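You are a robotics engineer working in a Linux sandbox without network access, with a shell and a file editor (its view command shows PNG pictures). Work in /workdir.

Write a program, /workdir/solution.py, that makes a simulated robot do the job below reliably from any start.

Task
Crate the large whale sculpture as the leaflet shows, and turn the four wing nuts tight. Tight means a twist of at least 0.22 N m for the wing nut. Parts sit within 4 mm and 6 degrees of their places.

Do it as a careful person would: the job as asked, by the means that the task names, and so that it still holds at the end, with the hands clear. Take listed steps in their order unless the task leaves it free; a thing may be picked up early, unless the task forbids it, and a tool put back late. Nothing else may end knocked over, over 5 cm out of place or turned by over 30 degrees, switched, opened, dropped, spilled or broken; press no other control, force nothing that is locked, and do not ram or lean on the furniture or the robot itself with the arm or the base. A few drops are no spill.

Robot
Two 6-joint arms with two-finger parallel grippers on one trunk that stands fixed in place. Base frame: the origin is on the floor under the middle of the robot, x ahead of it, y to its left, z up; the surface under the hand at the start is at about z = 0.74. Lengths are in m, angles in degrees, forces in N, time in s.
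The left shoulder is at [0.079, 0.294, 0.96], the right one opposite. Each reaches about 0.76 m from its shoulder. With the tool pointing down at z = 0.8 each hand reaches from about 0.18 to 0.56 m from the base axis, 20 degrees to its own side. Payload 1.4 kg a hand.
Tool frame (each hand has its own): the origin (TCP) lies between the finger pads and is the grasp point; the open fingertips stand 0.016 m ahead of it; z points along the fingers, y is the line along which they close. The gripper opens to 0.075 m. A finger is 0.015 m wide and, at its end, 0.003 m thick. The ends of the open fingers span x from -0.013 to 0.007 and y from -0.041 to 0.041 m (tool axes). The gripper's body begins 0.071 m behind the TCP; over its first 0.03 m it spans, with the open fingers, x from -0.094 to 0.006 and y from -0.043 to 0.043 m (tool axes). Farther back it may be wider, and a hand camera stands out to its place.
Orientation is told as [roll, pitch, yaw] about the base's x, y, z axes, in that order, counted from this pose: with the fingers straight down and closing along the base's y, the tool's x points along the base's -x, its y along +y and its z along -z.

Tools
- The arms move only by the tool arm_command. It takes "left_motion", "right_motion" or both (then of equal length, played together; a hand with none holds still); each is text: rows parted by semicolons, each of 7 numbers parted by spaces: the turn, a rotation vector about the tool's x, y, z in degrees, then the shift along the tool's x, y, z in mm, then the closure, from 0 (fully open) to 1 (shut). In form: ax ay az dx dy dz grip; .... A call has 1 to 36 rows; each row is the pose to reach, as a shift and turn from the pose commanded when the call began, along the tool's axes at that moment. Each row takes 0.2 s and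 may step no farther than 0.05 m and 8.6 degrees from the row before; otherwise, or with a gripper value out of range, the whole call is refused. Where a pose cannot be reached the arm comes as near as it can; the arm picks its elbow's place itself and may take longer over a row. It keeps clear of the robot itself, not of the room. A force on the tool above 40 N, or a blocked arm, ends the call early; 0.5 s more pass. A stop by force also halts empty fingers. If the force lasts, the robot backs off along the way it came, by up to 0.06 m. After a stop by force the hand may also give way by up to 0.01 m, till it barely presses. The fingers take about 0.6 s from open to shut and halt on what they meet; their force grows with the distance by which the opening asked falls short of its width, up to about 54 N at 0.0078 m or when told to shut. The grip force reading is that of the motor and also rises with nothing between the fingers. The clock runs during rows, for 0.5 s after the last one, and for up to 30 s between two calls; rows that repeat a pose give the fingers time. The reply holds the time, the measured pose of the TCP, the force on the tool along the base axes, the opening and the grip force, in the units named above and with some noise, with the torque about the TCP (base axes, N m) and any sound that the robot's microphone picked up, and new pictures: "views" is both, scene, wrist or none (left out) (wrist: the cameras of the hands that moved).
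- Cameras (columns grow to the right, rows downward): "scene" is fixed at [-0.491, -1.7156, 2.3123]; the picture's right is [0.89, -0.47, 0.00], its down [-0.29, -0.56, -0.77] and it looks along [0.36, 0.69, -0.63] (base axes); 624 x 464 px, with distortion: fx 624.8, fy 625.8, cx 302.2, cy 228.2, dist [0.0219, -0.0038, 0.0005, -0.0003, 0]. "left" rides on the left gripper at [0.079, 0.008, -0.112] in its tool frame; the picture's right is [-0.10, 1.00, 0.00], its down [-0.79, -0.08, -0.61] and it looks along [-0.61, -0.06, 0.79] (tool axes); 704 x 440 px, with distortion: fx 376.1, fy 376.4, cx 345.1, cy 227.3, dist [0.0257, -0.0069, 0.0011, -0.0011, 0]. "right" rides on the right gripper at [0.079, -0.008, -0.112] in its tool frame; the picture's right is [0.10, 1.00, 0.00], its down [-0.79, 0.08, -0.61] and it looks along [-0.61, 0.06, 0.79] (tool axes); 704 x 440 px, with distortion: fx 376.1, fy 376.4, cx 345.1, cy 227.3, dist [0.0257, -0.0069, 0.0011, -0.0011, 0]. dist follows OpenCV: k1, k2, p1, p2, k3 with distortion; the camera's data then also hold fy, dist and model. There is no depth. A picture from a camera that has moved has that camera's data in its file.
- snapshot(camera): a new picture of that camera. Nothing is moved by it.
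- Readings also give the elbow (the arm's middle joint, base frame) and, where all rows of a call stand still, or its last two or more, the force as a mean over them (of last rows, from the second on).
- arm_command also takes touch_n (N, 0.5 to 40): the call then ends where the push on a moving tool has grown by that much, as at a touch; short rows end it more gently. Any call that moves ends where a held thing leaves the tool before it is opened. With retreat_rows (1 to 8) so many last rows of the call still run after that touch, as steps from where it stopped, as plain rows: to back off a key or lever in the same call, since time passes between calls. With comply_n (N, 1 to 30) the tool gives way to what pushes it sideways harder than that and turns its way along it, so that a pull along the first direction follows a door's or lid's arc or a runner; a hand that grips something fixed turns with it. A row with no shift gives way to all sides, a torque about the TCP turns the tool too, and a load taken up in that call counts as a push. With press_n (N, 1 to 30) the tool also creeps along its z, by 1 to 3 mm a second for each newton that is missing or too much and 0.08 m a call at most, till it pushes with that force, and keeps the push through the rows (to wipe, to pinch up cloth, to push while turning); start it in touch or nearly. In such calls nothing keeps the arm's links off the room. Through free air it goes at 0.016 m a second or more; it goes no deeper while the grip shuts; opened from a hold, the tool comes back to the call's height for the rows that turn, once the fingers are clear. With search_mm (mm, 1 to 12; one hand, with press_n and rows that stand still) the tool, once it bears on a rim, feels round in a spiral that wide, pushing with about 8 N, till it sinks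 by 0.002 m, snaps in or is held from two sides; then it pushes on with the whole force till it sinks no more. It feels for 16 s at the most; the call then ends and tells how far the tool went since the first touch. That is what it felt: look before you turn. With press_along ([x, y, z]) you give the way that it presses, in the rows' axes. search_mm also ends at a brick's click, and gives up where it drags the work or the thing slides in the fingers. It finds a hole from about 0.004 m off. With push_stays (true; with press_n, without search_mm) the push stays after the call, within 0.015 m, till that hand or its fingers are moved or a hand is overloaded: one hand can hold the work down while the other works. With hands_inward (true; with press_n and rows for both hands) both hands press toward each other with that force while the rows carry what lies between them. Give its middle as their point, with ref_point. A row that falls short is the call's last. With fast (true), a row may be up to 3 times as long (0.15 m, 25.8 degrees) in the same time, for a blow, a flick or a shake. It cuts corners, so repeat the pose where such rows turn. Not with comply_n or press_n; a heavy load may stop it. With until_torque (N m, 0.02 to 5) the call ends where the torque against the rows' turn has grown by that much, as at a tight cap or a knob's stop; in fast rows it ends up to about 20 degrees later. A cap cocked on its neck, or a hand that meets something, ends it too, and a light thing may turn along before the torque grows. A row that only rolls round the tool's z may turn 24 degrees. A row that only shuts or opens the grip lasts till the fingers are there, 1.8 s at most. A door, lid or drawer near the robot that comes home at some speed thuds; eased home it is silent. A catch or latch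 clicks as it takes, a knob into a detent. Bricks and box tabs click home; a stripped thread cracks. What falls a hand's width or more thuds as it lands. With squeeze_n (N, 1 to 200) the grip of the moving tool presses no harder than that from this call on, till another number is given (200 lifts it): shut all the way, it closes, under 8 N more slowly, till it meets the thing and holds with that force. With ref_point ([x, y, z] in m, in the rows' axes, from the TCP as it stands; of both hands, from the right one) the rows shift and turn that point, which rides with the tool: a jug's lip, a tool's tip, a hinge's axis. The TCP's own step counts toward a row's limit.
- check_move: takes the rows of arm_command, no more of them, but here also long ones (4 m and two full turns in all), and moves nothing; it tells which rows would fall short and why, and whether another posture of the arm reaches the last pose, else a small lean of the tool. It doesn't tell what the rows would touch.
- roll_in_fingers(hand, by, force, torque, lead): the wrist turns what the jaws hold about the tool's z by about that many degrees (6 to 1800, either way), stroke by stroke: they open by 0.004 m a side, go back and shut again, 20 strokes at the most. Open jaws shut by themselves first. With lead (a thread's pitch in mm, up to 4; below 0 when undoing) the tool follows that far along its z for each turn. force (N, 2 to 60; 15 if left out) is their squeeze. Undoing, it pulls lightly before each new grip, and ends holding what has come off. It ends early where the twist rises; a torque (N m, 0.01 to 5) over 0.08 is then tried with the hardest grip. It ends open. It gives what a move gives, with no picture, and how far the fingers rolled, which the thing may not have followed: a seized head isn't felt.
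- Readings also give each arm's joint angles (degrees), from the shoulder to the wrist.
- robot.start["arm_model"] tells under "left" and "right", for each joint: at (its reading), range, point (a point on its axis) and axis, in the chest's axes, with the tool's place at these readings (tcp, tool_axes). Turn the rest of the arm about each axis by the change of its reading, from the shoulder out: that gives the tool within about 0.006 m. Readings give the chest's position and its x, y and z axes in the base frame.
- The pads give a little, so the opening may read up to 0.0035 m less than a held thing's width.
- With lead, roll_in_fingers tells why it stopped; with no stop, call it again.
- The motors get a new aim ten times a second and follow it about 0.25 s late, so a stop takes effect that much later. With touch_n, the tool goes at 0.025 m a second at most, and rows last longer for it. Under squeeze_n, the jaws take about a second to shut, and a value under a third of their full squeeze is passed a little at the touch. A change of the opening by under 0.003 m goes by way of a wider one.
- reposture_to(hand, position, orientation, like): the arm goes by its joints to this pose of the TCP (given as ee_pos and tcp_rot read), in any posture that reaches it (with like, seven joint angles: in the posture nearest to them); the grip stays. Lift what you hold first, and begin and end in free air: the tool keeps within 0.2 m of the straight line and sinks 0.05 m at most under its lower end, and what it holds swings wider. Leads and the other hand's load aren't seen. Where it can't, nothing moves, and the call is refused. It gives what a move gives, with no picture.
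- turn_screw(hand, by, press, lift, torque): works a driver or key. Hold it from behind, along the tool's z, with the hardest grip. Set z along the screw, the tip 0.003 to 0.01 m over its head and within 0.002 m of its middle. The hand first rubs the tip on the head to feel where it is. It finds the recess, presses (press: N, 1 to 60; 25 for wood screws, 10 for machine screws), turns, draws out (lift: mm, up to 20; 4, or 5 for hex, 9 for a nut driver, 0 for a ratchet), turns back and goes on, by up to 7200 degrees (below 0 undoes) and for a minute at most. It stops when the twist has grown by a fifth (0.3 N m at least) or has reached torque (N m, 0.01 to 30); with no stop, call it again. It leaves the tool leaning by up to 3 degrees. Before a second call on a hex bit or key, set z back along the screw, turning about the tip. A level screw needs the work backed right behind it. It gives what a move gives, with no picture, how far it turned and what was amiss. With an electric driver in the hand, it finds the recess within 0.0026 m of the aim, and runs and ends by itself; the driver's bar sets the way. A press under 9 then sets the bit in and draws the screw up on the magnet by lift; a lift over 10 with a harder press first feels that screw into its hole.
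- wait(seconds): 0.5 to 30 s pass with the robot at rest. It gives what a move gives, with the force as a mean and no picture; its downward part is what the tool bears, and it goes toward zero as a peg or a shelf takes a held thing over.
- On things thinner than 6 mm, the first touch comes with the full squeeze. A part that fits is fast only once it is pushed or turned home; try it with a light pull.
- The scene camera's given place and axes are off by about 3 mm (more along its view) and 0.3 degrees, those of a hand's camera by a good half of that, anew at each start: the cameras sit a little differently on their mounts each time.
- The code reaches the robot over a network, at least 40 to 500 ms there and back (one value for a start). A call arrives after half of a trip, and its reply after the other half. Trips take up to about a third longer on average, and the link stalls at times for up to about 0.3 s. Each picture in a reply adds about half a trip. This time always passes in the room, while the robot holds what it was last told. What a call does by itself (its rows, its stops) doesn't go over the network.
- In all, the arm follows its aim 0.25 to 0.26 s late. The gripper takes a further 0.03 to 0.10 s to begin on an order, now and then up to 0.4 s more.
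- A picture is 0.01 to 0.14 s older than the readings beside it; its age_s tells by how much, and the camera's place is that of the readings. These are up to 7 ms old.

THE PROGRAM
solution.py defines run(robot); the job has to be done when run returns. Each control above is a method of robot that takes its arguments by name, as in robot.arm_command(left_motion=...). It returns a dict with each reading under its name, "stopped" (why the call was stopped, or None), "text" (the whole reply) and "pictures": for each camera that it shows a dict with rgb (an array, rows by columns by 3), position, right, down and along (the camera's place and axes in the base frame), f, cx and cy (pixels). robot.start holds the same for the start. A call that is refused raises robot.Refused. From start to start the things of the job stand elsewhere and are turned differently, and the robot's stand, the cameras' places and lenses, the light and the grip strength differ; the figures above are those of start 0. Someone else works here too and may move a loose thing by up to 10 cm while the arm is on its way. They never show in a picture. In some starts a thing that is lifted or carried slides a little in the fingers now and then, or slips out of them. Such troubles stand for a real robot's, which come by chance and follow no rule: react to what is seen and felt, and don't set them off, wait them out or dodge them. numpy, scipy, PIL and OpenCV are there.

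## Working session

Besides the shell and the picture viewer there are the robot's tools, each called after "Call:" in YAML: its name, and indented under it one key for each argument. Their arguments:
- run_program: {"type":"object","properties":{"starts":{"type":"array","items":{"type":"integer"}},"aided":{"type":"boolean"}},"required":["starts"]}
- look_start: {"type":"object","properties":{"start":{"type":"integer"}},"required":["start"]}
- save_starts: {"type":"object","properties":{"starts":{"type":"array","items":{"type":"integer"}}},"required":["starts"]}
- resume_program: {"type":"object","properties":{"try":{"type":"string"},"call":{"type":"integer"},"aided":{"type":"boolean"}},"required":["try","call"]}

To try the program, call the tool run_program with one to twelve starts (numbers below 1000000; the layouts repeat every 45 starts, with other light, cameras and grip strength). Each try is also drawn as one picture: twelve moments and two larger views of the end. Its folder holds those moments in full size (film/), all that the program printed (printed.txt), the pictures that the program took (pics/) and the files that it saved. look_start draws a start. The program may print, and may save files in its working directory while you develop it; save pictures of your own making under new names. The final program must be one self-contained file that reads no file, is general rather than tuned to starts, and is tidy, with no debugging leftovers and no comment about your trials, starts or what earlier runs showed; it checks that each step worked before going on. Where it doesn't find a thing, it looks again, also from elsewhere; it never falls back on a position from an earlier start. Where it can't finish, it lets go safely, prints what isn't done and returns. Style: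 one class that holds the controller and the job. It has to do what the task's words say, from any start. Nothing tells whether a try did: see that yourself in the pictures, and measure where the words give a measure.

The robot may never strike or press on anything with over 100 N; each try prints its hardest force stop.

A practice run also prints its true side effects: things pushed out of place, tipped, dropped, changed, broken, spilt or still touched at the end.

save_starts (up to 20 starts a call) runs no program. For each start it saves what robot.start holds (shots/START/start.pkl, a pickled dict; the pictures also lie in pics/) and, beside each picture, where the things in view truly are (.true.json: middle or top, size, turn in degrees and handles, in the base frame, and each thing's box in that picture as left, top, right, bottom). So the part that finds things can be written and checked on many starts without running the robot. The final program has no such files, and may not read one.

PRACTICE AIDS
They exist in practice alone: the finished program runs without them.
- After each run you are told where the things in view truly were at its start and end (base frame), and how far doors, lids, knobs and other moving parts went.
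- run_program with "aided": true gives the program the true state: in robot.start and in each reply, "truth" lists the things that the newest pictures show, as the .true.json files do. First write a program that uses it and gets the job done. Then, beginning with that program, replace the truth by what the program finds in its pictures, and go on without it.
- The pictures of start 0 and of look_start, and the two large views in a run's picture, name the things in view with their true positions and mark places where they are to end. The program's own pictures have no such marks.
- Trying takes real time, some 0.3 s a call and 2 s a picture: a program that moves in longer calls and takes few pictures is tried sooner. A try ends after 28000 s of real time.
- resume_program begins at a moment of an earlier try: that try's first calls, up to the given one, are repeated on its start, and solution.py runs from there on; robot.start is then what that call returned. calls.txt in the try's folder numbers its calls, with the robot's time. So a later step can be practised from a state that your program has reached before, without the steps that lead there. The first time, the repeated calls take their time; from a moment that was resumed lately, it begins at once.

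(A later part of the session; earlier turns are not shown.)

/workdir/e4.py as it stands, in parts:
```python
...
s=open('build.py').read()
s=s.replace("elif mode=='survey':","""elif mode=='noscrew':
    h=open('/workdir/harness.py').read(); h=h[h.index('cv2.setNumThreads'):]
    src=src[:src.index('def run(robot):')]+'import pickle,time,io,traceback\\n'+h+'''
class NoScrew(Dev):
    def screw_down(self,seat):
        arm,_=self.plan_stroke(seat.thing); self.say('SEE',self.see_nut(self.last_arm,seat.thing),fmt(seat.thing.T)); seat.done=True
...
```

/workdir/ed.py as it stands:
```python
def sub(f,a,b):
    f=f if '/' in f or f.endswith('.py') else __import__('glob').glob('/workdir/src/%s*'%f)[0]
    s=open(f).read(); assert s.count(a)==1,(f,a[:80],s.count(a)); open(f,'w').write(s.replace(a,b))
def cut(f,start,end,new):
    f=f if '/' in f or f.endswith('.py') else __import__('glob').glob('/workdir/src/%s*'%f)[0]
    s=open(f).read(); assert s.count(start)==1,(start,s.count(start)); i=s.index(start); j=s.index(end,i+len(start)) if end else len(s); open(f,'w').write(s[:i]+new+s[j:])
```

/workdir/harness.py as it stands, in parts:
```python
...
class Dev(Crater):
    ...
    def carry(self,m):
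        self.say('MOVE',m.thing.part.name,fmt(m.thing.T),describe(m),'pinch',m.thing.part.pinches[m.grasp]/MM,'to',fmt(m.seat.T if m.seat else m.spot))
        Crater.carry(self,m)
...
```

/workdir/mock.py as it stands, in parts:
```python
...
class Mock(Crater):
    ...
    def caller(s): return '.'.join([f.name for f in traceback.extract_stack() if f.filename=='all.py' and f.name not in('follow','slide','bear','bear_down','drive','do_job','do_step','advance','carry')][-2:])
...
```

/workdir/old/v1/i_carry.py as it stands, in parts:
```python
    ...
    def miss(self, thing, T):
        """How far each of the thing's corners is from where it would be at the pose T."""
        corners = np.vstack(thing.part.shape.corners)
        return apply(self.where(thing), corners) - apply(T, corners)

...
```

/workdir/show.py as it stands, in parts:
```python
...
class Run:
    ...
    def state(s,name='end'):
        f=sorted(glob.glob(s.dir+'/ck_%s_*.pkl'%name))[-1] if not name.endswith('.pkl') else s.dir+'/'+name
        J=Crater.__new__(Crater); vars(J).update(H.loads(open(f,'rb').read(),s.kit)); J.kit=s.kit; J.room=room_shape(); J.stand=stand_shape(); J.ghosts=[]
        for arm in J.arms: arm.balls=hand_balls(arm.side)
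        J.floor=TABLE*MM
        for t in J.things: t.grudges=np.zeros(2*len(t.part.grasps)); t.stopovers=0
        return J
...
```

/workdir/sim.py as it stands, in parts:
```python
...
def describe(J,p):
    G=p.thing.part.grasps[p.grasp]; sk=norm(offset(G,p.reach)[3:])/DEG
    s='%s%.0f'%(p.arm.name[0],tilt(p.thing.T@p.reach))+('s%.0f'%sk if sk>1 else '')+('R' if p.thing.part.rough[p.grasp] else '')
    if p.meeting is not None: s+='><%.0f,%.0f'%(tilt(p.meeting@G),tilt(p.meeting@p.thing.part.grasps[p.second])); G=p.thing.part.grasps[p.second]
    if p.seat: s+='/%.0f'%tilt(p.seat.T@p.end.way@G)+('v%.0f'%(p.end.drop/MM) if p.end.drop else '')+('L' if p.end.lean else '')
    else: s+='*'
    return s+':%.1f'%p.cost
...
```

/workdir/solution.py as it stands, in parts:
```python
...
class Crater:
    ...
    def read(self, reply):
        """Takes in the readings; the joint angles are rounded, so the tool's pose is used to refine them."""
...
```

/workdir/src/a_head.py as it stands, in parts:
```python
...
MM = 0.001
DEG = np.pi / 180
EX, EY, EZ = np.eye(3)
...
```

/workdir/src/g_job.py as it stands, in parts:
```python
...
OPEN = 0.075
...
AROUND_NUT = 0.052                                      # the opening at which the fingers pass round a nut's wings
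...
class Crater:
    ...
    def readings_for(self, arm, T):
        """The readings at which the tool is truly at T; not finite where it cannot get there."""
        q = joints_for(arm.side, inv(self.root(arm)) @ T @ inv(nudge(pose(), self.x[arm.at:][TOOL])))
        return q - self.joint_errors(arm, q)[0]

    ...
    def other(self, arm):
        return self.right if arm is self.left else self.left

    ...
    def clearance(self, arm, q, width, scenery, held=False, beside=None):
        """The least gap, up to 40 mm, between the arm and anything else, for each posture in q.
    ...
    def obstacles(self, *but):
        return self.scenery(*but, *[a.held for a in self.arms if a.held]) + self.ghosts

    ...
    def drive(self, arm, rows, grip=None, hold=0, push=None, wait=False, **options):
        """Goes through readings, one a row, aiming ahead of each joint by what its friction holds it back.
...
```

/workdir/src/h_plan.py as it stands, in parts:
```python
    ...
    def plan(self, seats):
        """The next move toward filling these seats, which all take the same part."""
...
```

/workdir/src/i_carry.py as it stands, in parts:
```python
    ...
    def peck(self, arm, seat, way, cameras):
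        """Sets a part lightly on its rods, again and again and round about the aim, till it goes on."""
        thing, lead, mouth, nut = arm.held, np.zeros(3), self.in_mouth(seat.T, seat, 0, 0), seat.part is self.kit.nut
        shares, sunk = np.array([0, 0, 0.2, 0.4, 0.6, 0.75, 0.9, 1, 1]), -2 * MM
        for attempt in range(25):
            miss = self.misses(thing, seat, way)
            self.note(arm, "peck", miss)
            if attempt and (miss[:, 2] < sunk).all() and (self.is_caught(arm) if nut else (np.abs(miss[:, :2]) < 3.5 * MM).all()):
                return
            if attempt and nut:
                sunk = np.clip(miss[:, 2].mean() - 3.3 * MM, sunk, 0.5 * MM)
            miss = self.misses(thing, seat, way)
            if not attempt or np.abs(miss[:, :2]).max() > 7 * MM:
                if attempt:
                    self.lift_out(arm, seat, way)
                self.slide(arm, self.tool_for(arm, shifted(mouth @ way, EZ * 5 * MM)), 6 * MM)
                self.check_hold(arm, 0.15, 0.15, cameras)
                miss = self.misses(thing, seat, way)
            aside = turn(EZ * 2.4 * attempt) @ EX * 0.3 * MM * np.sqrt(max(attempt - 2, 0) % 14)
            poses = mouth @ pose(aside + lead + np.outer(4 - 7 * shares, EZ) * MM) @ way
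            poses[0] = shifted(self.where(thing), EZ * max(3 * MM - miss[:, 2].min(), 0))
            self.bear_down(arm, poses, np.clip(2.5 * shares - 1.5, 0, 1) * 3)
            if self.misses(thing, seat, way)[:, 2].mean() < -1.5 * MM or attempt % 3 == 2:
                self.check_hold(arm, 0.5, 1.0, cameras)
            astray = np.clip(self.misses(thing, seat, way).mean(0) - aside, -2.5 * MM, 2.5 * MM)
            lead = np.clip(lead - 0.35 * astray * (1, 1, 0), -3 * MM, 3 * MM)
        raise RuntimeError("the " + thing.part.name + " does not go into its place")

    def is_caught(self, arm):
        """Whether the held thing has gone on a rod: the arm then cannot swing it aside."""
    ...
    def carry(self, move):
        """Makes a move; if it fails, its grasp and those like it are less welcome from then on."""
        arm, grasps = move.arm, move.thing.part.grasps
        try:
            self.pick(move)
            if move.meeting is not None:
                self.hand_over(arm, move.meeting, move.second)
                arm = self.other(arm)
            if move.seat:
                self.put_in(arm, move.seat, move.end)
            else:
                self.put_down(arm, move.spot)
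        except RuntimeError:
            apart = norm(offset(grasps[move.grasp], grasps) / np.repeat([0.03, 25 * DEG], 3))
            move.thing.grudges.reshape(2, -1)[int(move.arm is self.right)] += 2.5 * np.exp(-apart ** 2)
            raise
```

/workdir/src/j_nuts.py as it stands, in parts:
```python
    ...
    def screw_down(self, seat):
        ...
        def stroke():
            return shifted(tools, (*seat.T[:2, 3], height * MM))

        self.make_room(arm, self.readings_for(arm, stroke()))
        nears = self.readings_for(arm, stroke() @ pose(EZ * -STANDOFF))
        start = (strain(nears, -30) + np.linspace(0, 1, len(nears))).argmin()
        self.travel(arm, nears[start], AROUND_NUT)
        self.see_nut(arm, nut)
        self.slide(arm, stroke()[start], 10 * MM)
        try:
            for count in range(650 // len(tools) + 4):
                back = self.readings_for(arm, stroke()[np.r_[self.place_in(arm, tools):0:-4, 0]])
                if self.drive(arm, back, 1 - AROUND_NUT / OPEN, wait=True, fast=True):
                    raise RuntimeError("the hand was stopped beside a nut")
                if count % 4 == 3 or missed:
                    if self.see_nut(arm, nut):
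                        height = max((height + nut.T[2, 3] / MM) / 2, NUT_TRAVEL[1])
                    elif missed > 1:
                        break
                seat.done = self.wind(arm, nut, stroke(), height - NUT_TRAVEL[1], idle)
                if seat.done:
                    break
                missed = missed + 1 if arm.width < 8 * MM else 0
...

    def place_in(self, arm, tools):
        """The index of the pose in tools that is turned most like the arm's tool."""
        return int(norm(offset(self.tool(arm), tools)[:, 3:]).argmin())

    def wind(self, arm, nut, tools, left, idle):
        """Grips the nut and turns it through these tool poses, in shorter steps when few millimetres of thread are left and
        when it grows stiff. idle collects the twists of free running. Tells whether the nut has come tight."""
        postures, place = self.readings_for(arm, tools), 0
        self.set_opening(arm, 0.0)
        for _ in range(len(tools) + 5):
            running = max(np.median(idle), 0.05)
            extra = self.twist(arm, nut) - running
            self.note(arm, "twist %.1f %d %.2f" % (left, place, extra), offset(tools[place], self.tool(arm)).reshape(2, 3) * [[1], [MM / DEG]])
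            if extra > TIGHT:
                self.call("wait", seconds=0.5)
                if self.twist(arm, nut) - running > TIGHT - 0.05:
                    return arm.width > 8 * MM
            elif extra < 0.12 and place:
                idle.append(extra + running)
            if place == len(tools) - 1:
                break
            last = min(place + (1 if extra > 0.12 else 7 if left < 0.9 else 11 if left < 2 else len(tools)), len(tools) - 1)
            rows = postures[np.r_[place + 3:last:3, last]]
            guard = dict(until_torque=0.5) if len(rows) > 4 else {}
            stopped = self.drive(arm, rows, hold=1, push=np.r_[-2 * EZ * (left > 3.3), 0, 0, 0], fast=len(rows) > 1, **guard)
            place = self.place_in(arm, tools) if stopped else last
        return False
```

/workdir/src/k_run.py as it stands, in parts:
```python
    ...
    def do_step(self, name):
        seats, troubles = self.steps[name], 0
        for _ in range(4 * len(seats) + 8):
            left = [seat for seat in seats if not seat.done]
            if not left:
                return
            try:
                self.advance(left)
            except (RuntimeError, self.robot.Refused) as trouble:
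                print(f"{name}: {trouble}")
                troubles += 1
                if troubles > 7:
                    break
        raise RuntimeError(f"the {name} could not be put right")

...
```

```bash
cd /workdir && python - <<'E'
from ed import *
sub('j_',"""                back = self.readings_for(arm, stroke()[np.r_[self.place_in(arm, tools):0:-4, 0]])
                if self.drive(arm, back, 1 - AROUND_NUT / OPEN, wait=True, fast=True):
                    raise RuntimeError("the hand was stopped beside a nut")
""","""                self.turn_back(arm, stroke())
""")
sub('j_',"""    def place_in(self, arm, tools):""","""    def turn_back(self, arm, tools):
        \"\"\"Opens the fingers round a nut and takes the hand back to the first of these tool poses.\"\"\"
        for _ in range(3):
            back = self.readings_for(arm, tools[np.r_[self.place_in(arm, tools):0:-4, 0]])
            if not self.drive(arm, back, 1 - AROUND_NUT / OPEN, wait=True, fast=True):
                return
        raise RuntimeError("the hand was stopped beside a nut")

    def place_in(self, arm, tools):""")
sub('j_',"""            rows = postures[np.r_[place + 3:last:3, last]]
            guard = dict(until_torque=0.5) if len(rows) > 4 else {}
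            stopped = self.drive(arm, rows, hold=1, push=np.r_[-2 * EZ * (left > 3.3), 0, 0, 0], fast=len(rows) > 1, **guard)
""","""            rows = postures[np.r_[place + 3:last:3, last, last]]
            guard = dict(until_torque=0.5) if len(rows) > 5 else {}
            push = np.outer(np.r_[np.full(len(rows) - 1, 2.0 * (left > 3.3)), 0], np.r_[-EZ, 0, 0, 0])
            stopped = self.drive(arm, rows, push=push, fast=len(rows) > 2, **guard)
""")
E
grep -nE "peck|li.d|lid" runs/040_start124/trace.txt | sed -n 1,200p | grep -E "peck|MOVE" | sed -n 12,50p | cut -c1-170; cat t_why3.py
```

```text
695:[489 1036] peck [-1.   0.9  0.3] [-1.   1.7 -3.5] F [0. 1. 3.] w 21.6
699:[492 1041] peck [ -3.    5.8 -17.5] [ -3.    4.6 -20.2] F [ 1. -0. -0.] w 21.6
704:[495 1046] peck [ -2.9   6.1 -15.1] [ -2.9   5.7 -20.5] F [-0. -1. -0.] w 21.6
708:[498 1051] peck [ -1.7   4.3 -16.2] [ -1.7   6.1 -20. ] F [-0. -0.  0.] w 21.6
712:[501 1056] peck [ -1.7   4.1 -14.4] [ -1.8   5.5 -20. ] F [-1. -0. -0.] w 21.6
715:[504 1061] peck [ -1.5   4.4 -13.5] [ -1.5   5.4 -20. ] F [-0. -0. -0.] w 21.6
718:[507 1066] peck [ -1.3   4.9 -13.9] [ -1.4   5.4 -20.4] F [-0. -0. -0.] w 21.6
723:[510 1071] peck [ -1.7   2.8 -14.6] [ -1.8   5.2 -20.8] F [-1. -0. -0.] w 21.6
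726:[513 1076] peck [ -0.5   4.6 -15.9] [ -0.5   4.5 -20.4] F [ 0. -0.  0.] w 21.6
729:[516 1080] peck [ -1.4   3.  -16.5] [ -1.4   4.1 -20.9] F [-1. -1. -0.] w 21.6
732:[519 1085] peck [ -1.2   4.7 -15.5] [ -1.3   4.4 -20. ] F [-1. -1. -0.] w 21.6
735:[522 1090] peck [ -0.8   5.2 -13.8] [ -0.9   6.2 -20.5] F [-0. -1. -0.] w 21.6
738:[525 1094] peck [ -1.    3.4 -14.9] [ -1.1   6.  -20. ] F [-1. -0.  0.] w 21.6
741:[528 1099] peck [  0.4   3.7 -16.1] [  0.3   4.5 -20.4] F [-1. -1. -0.] w 21.6
744:[531 1104] peck [ -1.3   3.7 -16.4] [ -1.3   5.3 -20.7] F [0. 1. 0.] w 21.6
747:[534 1109] peck [ -1.3   2.1 -15.2] [ -1.4   4.2 -20. ] F [-1.  0.  0.] w 21.6
750:[537 1113] peck [ -0.    5.2 -16.6] [ -0.    3.9 -19.7] F [0. 0. 1.] w 21.6
753:[540 1118] peck [ -2.    4.5 -14.2] [ -2.    5.9 -20. ] F [-0. -0. -0.] w 21.6
756:[543 1123] peck [ -0.4   3.7 -14.1] [ -0.5   6.  -20.1] F [-0. -0. -0.] w 21.6
759:[546 1128] peck [ -0.4   4.6 -16.5] [ -0.4   5.2 -20.3] F [-0. -0. -0.] w 21.6
762:[549 1132] peck [ -1.9   4.1 -14.8] [ -2.    5.5 -20.1] F [-1. -1. -0.] w 21.6
765:[552 1137] peck [ -0.6   4.2 -15.1] [ -0.7   4.3 -20.1] F [ 0.  0. -0.] w 21.6
768:[555 1142] peck [ -1.8   3.6 -14.8] [ -1.9   5.  -20. ] F [-0.  0. -0.] w 21.6
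771:[558 1147] peck [ -1.2   3.4 -14.4] [ -1.3   4.2 -19.8] F [-1. -0.  0.] w 21.6
783:[570 1168] MOVE lid (-75.4 -369.7 -25.1|-0.1 -0.0 90.4) r36/36:5.2 pinch [ 0.  0. 26.] to (0.0 0.0 90.2|0.0 0.0 90.0)
800:[583 1190] peck [-2.4  6.1  7.8] [-2.4  7.6  6.7] F [-3. -3. -3.] w 21.6
807:[589 1199] peck [ 0.2  2.1 -0.6] [ 0.2  0.6 -0.5] F [-2. -2. -1.] w 21.6
808:[590 1202] peck [ 0.9 -1.1 -1.4] [ 0.9 -2.  -1.2] F [2. 2. 6.] w 21.6
813:[593 1206] peck [-0.1 -0.7 -0.4] [-0.1  0.  -0.8] F [ 0.  0. -0.] w 21.6
814:[594 1209] peck [ 1.   0.9 -1.5] [ 1.  -0.5 -0.3] F [3. 2. 2.] w 21.6
817:[597 1213] peck [ 1.   0.5 -5. ] [ 0.9 -0.  -0.6] F [-3. -2.  2.] w 21.6
820:[600 1218] peck [ 0.1  0.6 -2.7] [0.  0.5 0.3] F [2. 0. 1.] w 21.6
825:[603 1223] peck [ -1.4   2.8 -14.3] [ -1.4   5.2 -18.5] F [-0. -1. -1.] w 21.6
826:[604 1226] peck [ 1.7 -2.8 -1.3] [ 1.7 -1.9 -0.1] F [-0.  1.  4.] w 21.6
829:[607 1230] peck [ 1.3 -1.5 -0. ] [ 1.3 -0.9 -0.1] F [4. 3. 3.] w 21.6
830:[608 1233] peck [-0.5  1.1 -2.6] [-0.5  0.6 -0.3] F [1. 1. 2.] w 21.6
831:[609 1236] peck [-1.8 -0.5 -1.2] [-1.8 -0.7 -1.4] F [-1. -1.  4.] w 21.6
834:[612 1240] peck [ 0.8  2.  -3.2] [ 0.8 -0.6  0.3] F [2. 1. 1.] w 21.6
838:[615 1244] peck [-0.8  0.6 -2.8] [-0.8  0.7  0.4] F [-1. -1. -1.] w 21.6
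from show import *
def fresh(J):
    for arm in J.arms: arm.lookouts=lookouts(arm.side)
    return J
def why(J,tab,a,n=8):
    arm=J.arms[a]; own=tab.arms==a; T=tab.tools[own]; rise=tab.rise[own]; op=tab.openings[own]; C=tab.costs[own]
    poses=np.array([T,shifted(T,np.outer(rise,EZ)),T@pose(EZ*-STANDOFF)]); q=J.readings_for(arm,poses)
    room=np.minimum(q-LIMITS[0],LIMITS[1]-q)/DEG; worst=room.min((0,2)); worst[T[:,2,2]>0.1]=-999
    ok=np.flatnonzero(worst>2); print(arm.name,'feasible',len(ok),'of',len(T))
    if not len(ok): return
    G=np.array([J.clearance(arm,q[:,ok],op[ok],sc,beside=PARKED).min(0)/MM for sc in ([],[(J.base.part.shape,pose())],J.obstacles(tab.thing,J.base))])
    idx=np.argwhere(own)
    for j in np.argsort(-G.min(0))[:n]:
        k=ok[j]; r,c=idx[k]; g=c%len(tab.thing.part.grasps)
        print('  tilt %.0f row %d pinch'%(H.tilt(T[k]),r),tab.thing.part.pinches[g]/MM,'w %.0f'%(tab.thing.part.widths[g]/MM),'z',T[k][:3,2],'y',T[k][:3,1],'room %.0f j%d'%(worst[k],room[:,k].min(0).argmin()+1),'gaps none/base/rest',G[:,j].round(0),'cost %.1f'%C[k])
if __name__=='__main__':
    R=Run('034_start60'); J=R.state(); nut=[t for t in J.of_kind(J.kit.nut) if not t.seat][0]; print(fmt(nut.T),apply(inv(J.root(J.right)),nut.T[:3,3]))
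    for a in (0,1): why(J,J.ways_out(nut),a)
    R=Run('034_start45'); J=R.state(); 
    for p in [t for t in J.of_kind(J.kit.post) if not t.seat]:
        print(fmt(p.T),apply(inv(J.root(J.right)),p.T[:3,3]))
        for a in (0,1): why(J,J.ways_out(p),a,5)
```

```bash
cd /workdir && python - <<'E'
from ed import *
sub('i_',"""            if attempt and (miss[:, 2] < sunk).all() and (self.is_caught(arm) if nut else (np.abs(miss[:, :2]) < 3.5 * MM).all()):
                return
""","""            centred = np.abs(miss[:, :2]).max() < 3 * MM - 0.3 * miss[:, 2].max()
            if attempt and (miss[:, 2] < sunk).all() and (self.is_caught(arm) if nut else centred):
                return
""")
E
cat > q.py <<'E'
from show import *
import sim, mock
R=Run('040_start116',sim.KIT)
import glob
print(sorted(glob.glob('runs/040_start116/ck_*')))
E
python q.py; grep -n -B8 -A3 "no clear way" runs/040_start116/trace.txt | cut -c1-200 | head -40; cat show.py | head -40
```

```text
['runs/040_start116/ck_crad_56.pkl', 'runs/040_start116/ck_crad_80.pkl', 'runs/040_start116/ck_end_827.pkl', 'runs/040_start116/ck_lid_451.pkl', 'runs/040_start116/ck_long_235.pkl', 'runs/040_start116/ck_long_255.pkl', 'runs/040_start116/ck_long_339.pkl', 'runs/040_start116/ck_long_361.pkl', 'runs/040_start116/ck_nut_455.pkl', 'runs/040_start116/ck_nut_489.pkl', 'runs/040_start116/ck_nut_547.pkl', 'runs/040_start116/ck_nut_570.pkl', 'runs/040_start116/ck_nut_631.pkl', 'runs/040_start116/ck_nut_654.pkl', 'runs/040_start116/ck_nut_720.pkl', 'runs/040_start116/ck_nut_746.pkl', 'runs/040_start116/ck_nut_826.pkl', 'runs/040_start116/ck_post_128.pkl', 'runs/040_start116/ck_post_159.pkl', 'runs/040_start116/ck_post_184.pkl', 'runs/040_start116/ck_post_211.pkl', 'runs/040_start116/ck_shor_279.pkl', 'runs/040_start116/ck_shor_316.pkl',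 'runs/040_start116/ck_shor_383.pkl', 'runs/040_start116/ck_shor_384.pkl', 'runs/040_start116/ck_shor_424.pkl', 'runs/040_start116/ck_survey_33.pkl', 'runs/040_start116/ck_whal_101.pkl']
571-[382 831]   track right post ok share 0.68 seen 96 sur 3 [-0.11 -0.17  0.13 -0.63 -0.38  0.71]
572-[383 832]   track left base ok share 0.93 seen 92 sur 0 [ 0.06 -0.19  0.05 -0.02 -0.01  0.02]
573-[383 832]   track left post ok share 0.81 seen 66 sur 1 [-0.04 -0.08 -0.27  0.13 -0.18 -0.42]
574-[383 832]   track left post ok share 0.91 seen 80 sur 3 [ 0.15 -0.   -0.23  0.74 -0.47  0.18]
575-[383 832] search ['0.78/179', '0.78/179'] F [-1.  0. -0.] w 0.0
576-[383 832]   search short slat True [ 0.37 -0.3  -1.    0.36  0.09  0.95]
577-[383 832] left [-0.3  0.2  0.6] [ 0.1  0.3 57.3] F [ 0.  0. -1.] w 15.8
578-[383 832] MOVE short slat (-14.8 367.8 -20.5|0.5 -0.1 15.7) r54/54v31:4.9 pinch [-28.   0.  30.] to (0.0 -118.0 44.0|0.0 0.0 0.0)
579:[384 839] TROUBLE RuntimeError('there is no clear way for the right arm') travel
580-[384 839] MOVE short slat (-14.8 367.8 -20.5|0.5 -0.1 15.7) r54/54v31:7.4 pinch [-28.   0.  30.] to (0.0 -118.0 44.0|0.0 0.0 0.0)
581:[384 839] TROUBLE RuntimeError('there is no clear way for the right arm') travel
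582-[384 839] MOVE short slat (-14.8 367.8 -20.5|0.5 -0.1 15.7) l54><41,86/0:4.3 pinch [ 0.  0. 30.] to (0.0 -118.0 44.0|0.0 0.0 0.0)
583-[386 849]   track left short slat ok share 0.89 seen 56 sur 1 [ 0.25  0.43  0.2  -0.1   0.07 -0.37]
584-[388 853]   track left short slat ok share 0.91 seen 28 sur 2 [-0.12  0.39  0.21 -0.46  0.13  0.29]
from dev import *
import harness as H
class Run:
    def __init__(s,name,kit=None):
        s.dir='/workdir/runs/'+name; s.kit=kit or make_kit(); s.log,s.shots=H.loads(open(s.dir+'/log.pkl','rb').read(),s.kit)
    def view(s,sh):
        if isinstance(sh,int): sh=[x for x in s.shots if x['n']==sh][0]
        N=[e[0] for e in s.log if 'views' in e[2]]; F=sorted(glob.glob(s.dir+'/pics/*.png'),key=lambda f:int(f.split('/')[-1].split('_')[0]))[-len(N):]
        f=F[N.index(sh['n'])][:-4]; assert f.endswith(sh['arm'])
        p=json.load(open(f+'.json')); p=p.get('camera',p)
        p['rgb']=cv2.imread(f+'.png')[...,::-1]; p.setdefault('f',p.get('fx'))
        v=make_view(p); v.T=sh['T']; v.free=cv2.imdecode(sh['free'],0); v.sh=sh; v.rgb=p['rgb']; v.items=[(pt.shape,T) for pt,T in sh['things']]; v.arm=Record(mat=None)
        return v
    def state(s,name='end'):
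        f=sorted(glob.glob(s.dir+'/ck_%s_*.pkl'%name))[-1] if not name.endswith('.pkl') else s.dir+'/'+name
        J=Crater.__new__(Crater); vars(J).update(H.loads(open(f,'rb').read(),s.kit)); J.kit=s.kit; J.room=room_shape(); J.stand=stand_shape(); J.ghosts=[]
        for arm in J.arms: arm.balls=hand_balls(arm.side)
        J.floor=TABLE*MM
        for t in J.things: t.grudges=np.zeros(2*len(t.part.grasps)); t.stopovers=0
        return J
fmt=H.fmt
if __name__=='__main__':
    # show.py run n1,n2,.. [cols] [scale] [crop x0,y0,x1,y1] [raw]
    R=Run(sys.argv[1]); a=sys.argv[2]
    ns=[x['n'] for x in R.shots if int(a.split('-')[0])<=x['n']<=int(a.split('-')[1])] if '-' in a else [int(x) for x in a.split(',')]
    cols=int(sys.argv[3]) if len(sys.argv)>3 else 3; sc=float(sys.argv[4]) if len(sys.argv)>4 else 0.7
    crop=[int(x) for x in sys.argv[5].split(',')] if len(sys.argv)>5 and ',' in sys.argv[5] else None
    ims=[]
    for n in ns:
        v=R.view(n); ims.append(draw(v,[] if 'raw' in sys.argv else v.items,max(sc,1),crop,rgb=v.rgb,mask='mask' in sys.argv))
    sheet(ims,'/workdir/tmp/a.png',cols,min(sc,1),ns)
```

```bash
cd /workdir && cat > q.py <<'E'
from show import *
import sim, mock
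for run,ck in (('040_start116','ck_shor_383.pkl'),('040_start119',None)):
    R=Run(run,sim.KIT)
    if ck is None:
        ck=[f.split('/')[-1] for f in glob.glob(R.dir+'/ck_shor_39*')]; ck=sorted(ck)[0]
    J=R.state(ck); M=mock.Mock(J)
    seats=[s for st in M.steps.values() for s in st if not s.thing and s.part is M.kit.short]
    m=M.plan(seats[:1]); print(H.describe(m))
    orig=M.route
    def route(arm,goal,width):
        try: return orig(arm,goal,width)
        except RuntimeError:
            far=np.radians([-90,-22,106,78,90,0])
            print('fail',arm.name,arm.q/DEG,goal/DEG,width,'other',M.other(arm).q/DEG,'gaps',M.clearance(arm,np.array([arm.q,goal]),width,M.obstacles(),True)/MM,M.clearance(arm,np.array([arm.q,goal]),width,M.obstacles(),True,far)/MM,M.clearance(arm,np.array([arm.q,goal]),width,[],True,far)/MM, M.caller()); raise
    M.route=route
    try: M.carry(m)
    except RuntimeError as e: print(e)
E
python q.py
```

```text
r54/54v31:4.9
fail right [  8.78  18.83  91.18  52.95  43.09 -63.4 ] [ 65.97  68.42  51.42  19.95 128.63  37.38] 0.019 other [ 37.85  45.93  63.68  56.84 100.12  34.31] gaps [33.32  5.47] [40.    5.47] [40. 40.] pick.travel
fail right [  8.78  18.83  91.18  52.95  43.09 -63.4 ] [ 65.97  68.42  51.42  19.95 128.63  37.38] 0.019 other [ -8. -22. 106.  78.  90.   0.] gaps [40.    5.47] [40.    5.47] [40. 40.] pick.travel
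there is no clear way for the right arm
r60/60v16:4.8
fail right [ -7.51  13.67  89.8   71.33  43.21 -86.17] [ 73.55  71.99  46.36  21.16 143.    42.48] 0.019 other [ -8. -22. 106.  78.  90.   0.] gaps [40.    5.49] [40.    5.49] [40.   17.92] pick.travel
there is no clear way for the right arm
```

```bash
cd /workdir && cat tn.sh; for r in 114 116 118 119 121 122 124; do grep -B1 -E "\] (swing|bottom)" runs/040_start$r/trace.txt | grep -A1 "peck" | grep -E "peck" | tail -4 | cut -c1-100; done
```

```text
#!/bin/bash
sed -n '/MOVE lid/,$p' runs/$1/trace.txt | sed -n '/MOVE nut/,$p' | grep -v "settle\|detect nut [0-9.]*s$\|track [a-z]* \(base\|post\|lid\)\|nut ok share 0.[89]\|nut ok share 1\|twist" | sed 's/ F \[/ F[/; s/  */ /g' | cut -c1-125
[853 1698] peck [ 0.6  1.6 -6.8] [ 0.6  1.6 -6.8] F [ 3. -0.  4.] w 15.0
[859 1707] peck [-1.1  2.2 -6.7] [-1.1  2.2 -6.7] F [1. 1. 3.] w 15.0
[865 1716] peck [-0.3 -1.2 -4.8] [-0.3 -1.2 -4.8] F [1. 1. 5.] w 15.0
[868 1721] peck [ 1.1  1.4 -7.5] [ 1.1  1.4 -7.5] F [1. 0. 4.] w 15.0
[565 1211] peck [ 0.1 -0.4 -5. ] [ 0.1 -0.5 -5. ] F [-2. -0.  3.] w 14.7
[649 1379] peck [-0.6 -0.2 -6.4] [-0.6 -0.2 -6.5] F [ 0. -1.  4.] w 14.8
[735 1551] peck [ 0.   0.8 -0.6] [ 0.   0.8 -0.5] F [0. 0. 5.] w 14.2
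[741 1560] peck [-2.8 -0.7 -4.1] [-2.8 -0.7 -4.1] F [0. 0. 4.] w 14.1
[642 1384] peck [-0.1 -0.3 -4.8] [-0.1 -0.2 -4.7] F [-2. -0.  3.] w 14.9
[715 1540] peck [-0.4  0.3 -0.2] [-0.4  0.3 -0.2] F [-1. -0.  5.] w 14.8
[720 1548] peck [ 0.2 -0.9  0.1] [ 0.2 -0.9  0.1] F [-1. -2.  7.] w 14.8
[726 1558] peck [ 0.5  0.3 -4.5] [ 0.5  0.3 -4.5] F [0. 1. 4.] w 14.8
[563 1281] peck [-0.5 -0.8 -7.4] [-0.5 -0.9 -7.4] F [4. 1. 2.] w 14.8
[648 1452] peck [-0.1  0.9  0.3] [-0.1  0.9  0.3] F [-0.  0.  7.] w 14.9
[722 1612] peck [0.3 0.2 1.4] [0.3 0.2 1.4] F [ 2. -0.  6.] w 14.8
[728 1621] peck [-1.4  1.9 -2.5] [-1.4  1.9 -2.5] F [-0.  1.  1.] w 14.8
[583 1179] peck [ 0.5 -0.   1.6] [ 0.4 -0.   1.6] F [1. 0. 8.] w 34.9
[589 1187] peck [-2.   0.9 -2.9] [-2.   0.9 -2.9] F [3. 3. 3.] w 34.9
[714 1430] peck [-0.1 -1.  -3.5] [-0.1 -1.  -3.5] F [ 0. -0.  5.] w 14.9
[787 1578] peck [-0.4  0.7 -3.7] [-0.4  0.7 -3.7] F [1. 0. 5.] w 14.8
[484 1029] peck [-0.3 -0.3 -5. ] [-0.3 -0.3 -5. ] F [-0. -0.  3.] w 14.7
[559 1185] peck [-1.1  0.1 -4.2] [-1.1  0.1 -4.2] F [-1. -0.  1.] w 14.8
[671 1378] peck [-1.1 -0.5 -8. ] [-1.1 -0.5 -7.9] F [ 1. -0.  3.] w 14.7
[754 1537] peck [-0.5 -0.5 -5.3] [-0.5 -0.4 -5.3] F [0. 0. 3.] w 14.7
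[715 1424] peck [-0.6  0.4 -5. ] [-0.6  0.4 -5. ] F [ 1. -1.  1.] w 14.7
[849 1668] peck [-0.   0.7 -4.8] [-0.   0.7 -4.7] F [-1.  0.  5.] w 34.7
[962 1880] peck [-0.3  0.2 -3.8] [-0.3  0.1 -3.8] F [ 1. -0.  5.] w 14.7
[1043 2048] peck [ 0.5  0.3 -1.3] [ 0.5  0.3 -1.3] F [-1. -1.  6.] w 14.9
```

```bash
cd /workdir && python - <<'E'
from ed import *
sub('i_',"""            centred = np.abs(miss[:, :2]).max() < 3 * MM - 0.3 * miss[:, 2].max()
            if attempt and (miss[:, 2] < sunk).all() and (self.is_caught(arm) if nut else centred):
""","""            centred = np.abs(miss[:, :2]).max() < (5 if nut else 3) * MM - 0.3 * miss[:, 2].max()
            if attempt and centred and (miss[:, 2] < sunk).all() and (not nut or self.is_caught(arm)):
""")
sub('i_',"+= 2.5 * np.exp(-apart ** 2)","+= 4 * np.exp(-apart ** 2)")
sub('k_',"""        for _ in range(4 * len(seats) + 8):""","""        for _ in range(4 * len(seats) + 12):""")
sub('k_',"if troubles > 7:","if troubles > 9:")
E
(python mock.py "[36,37,38,39,40]" > tmp/m1.txt 2>&1 &) ; python mock.py "[41,42,43,44,'040_start117']" > tmp/m2.txt 2>&1; sleep 15; cat tmp/m1.txt tmp/m2.txt | cut -c1-500
```

```text
36 OK 37s 641 cr:l48s24/48 nohelp sh:r60/60v56 !!(there is no clear way for the right arm@carry.put_in.travel)
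37 OK 41s 636
38 OK 48s 686
39 OK 45s 643 lo:l18/18 nohelp
40 OK 39s 657
41 OK 39s 613 lo:l12/12 nohelp sh:l30/30v75 nohelp tamp-r lo:l6/6 nohelp sh:l30/30v31 nohelp
42 OK 48s 609 cr:l36/36 nohelp sh:l54/54v56 nohelp
43 OK 60s 703
44 OK 50s 707
040_start117 OK 46s 692 sh:r60/60v75 tamp-r
```

```bash
cd /workdir && grep -n "centred" src/i_carry.py && grep -n "turn_back" src/j_nuts.py && python build.py dev && python -c "import ast;ast.parse(open('solution.py').read());print('ok')" && wc -l solution.py && rm -rf src_v041 && cp -r src src_v041 && ls runs | tail -3
```

```text
298:            centred = np.abs(miss[:, :2]).max() < (5 if nut else 3) * MM - 0.3 * miss[:, 2].max()
299:            if attempt and centred and (miss[:, 2] < sunk).all() and (not nut or self.is_caught(arm)):
67:                self.turn_back(arm, stroke())
90:    def turn_back(self, arm, tools):
ok
2712 solution.py
040_start123
040_start124
040_start125
```

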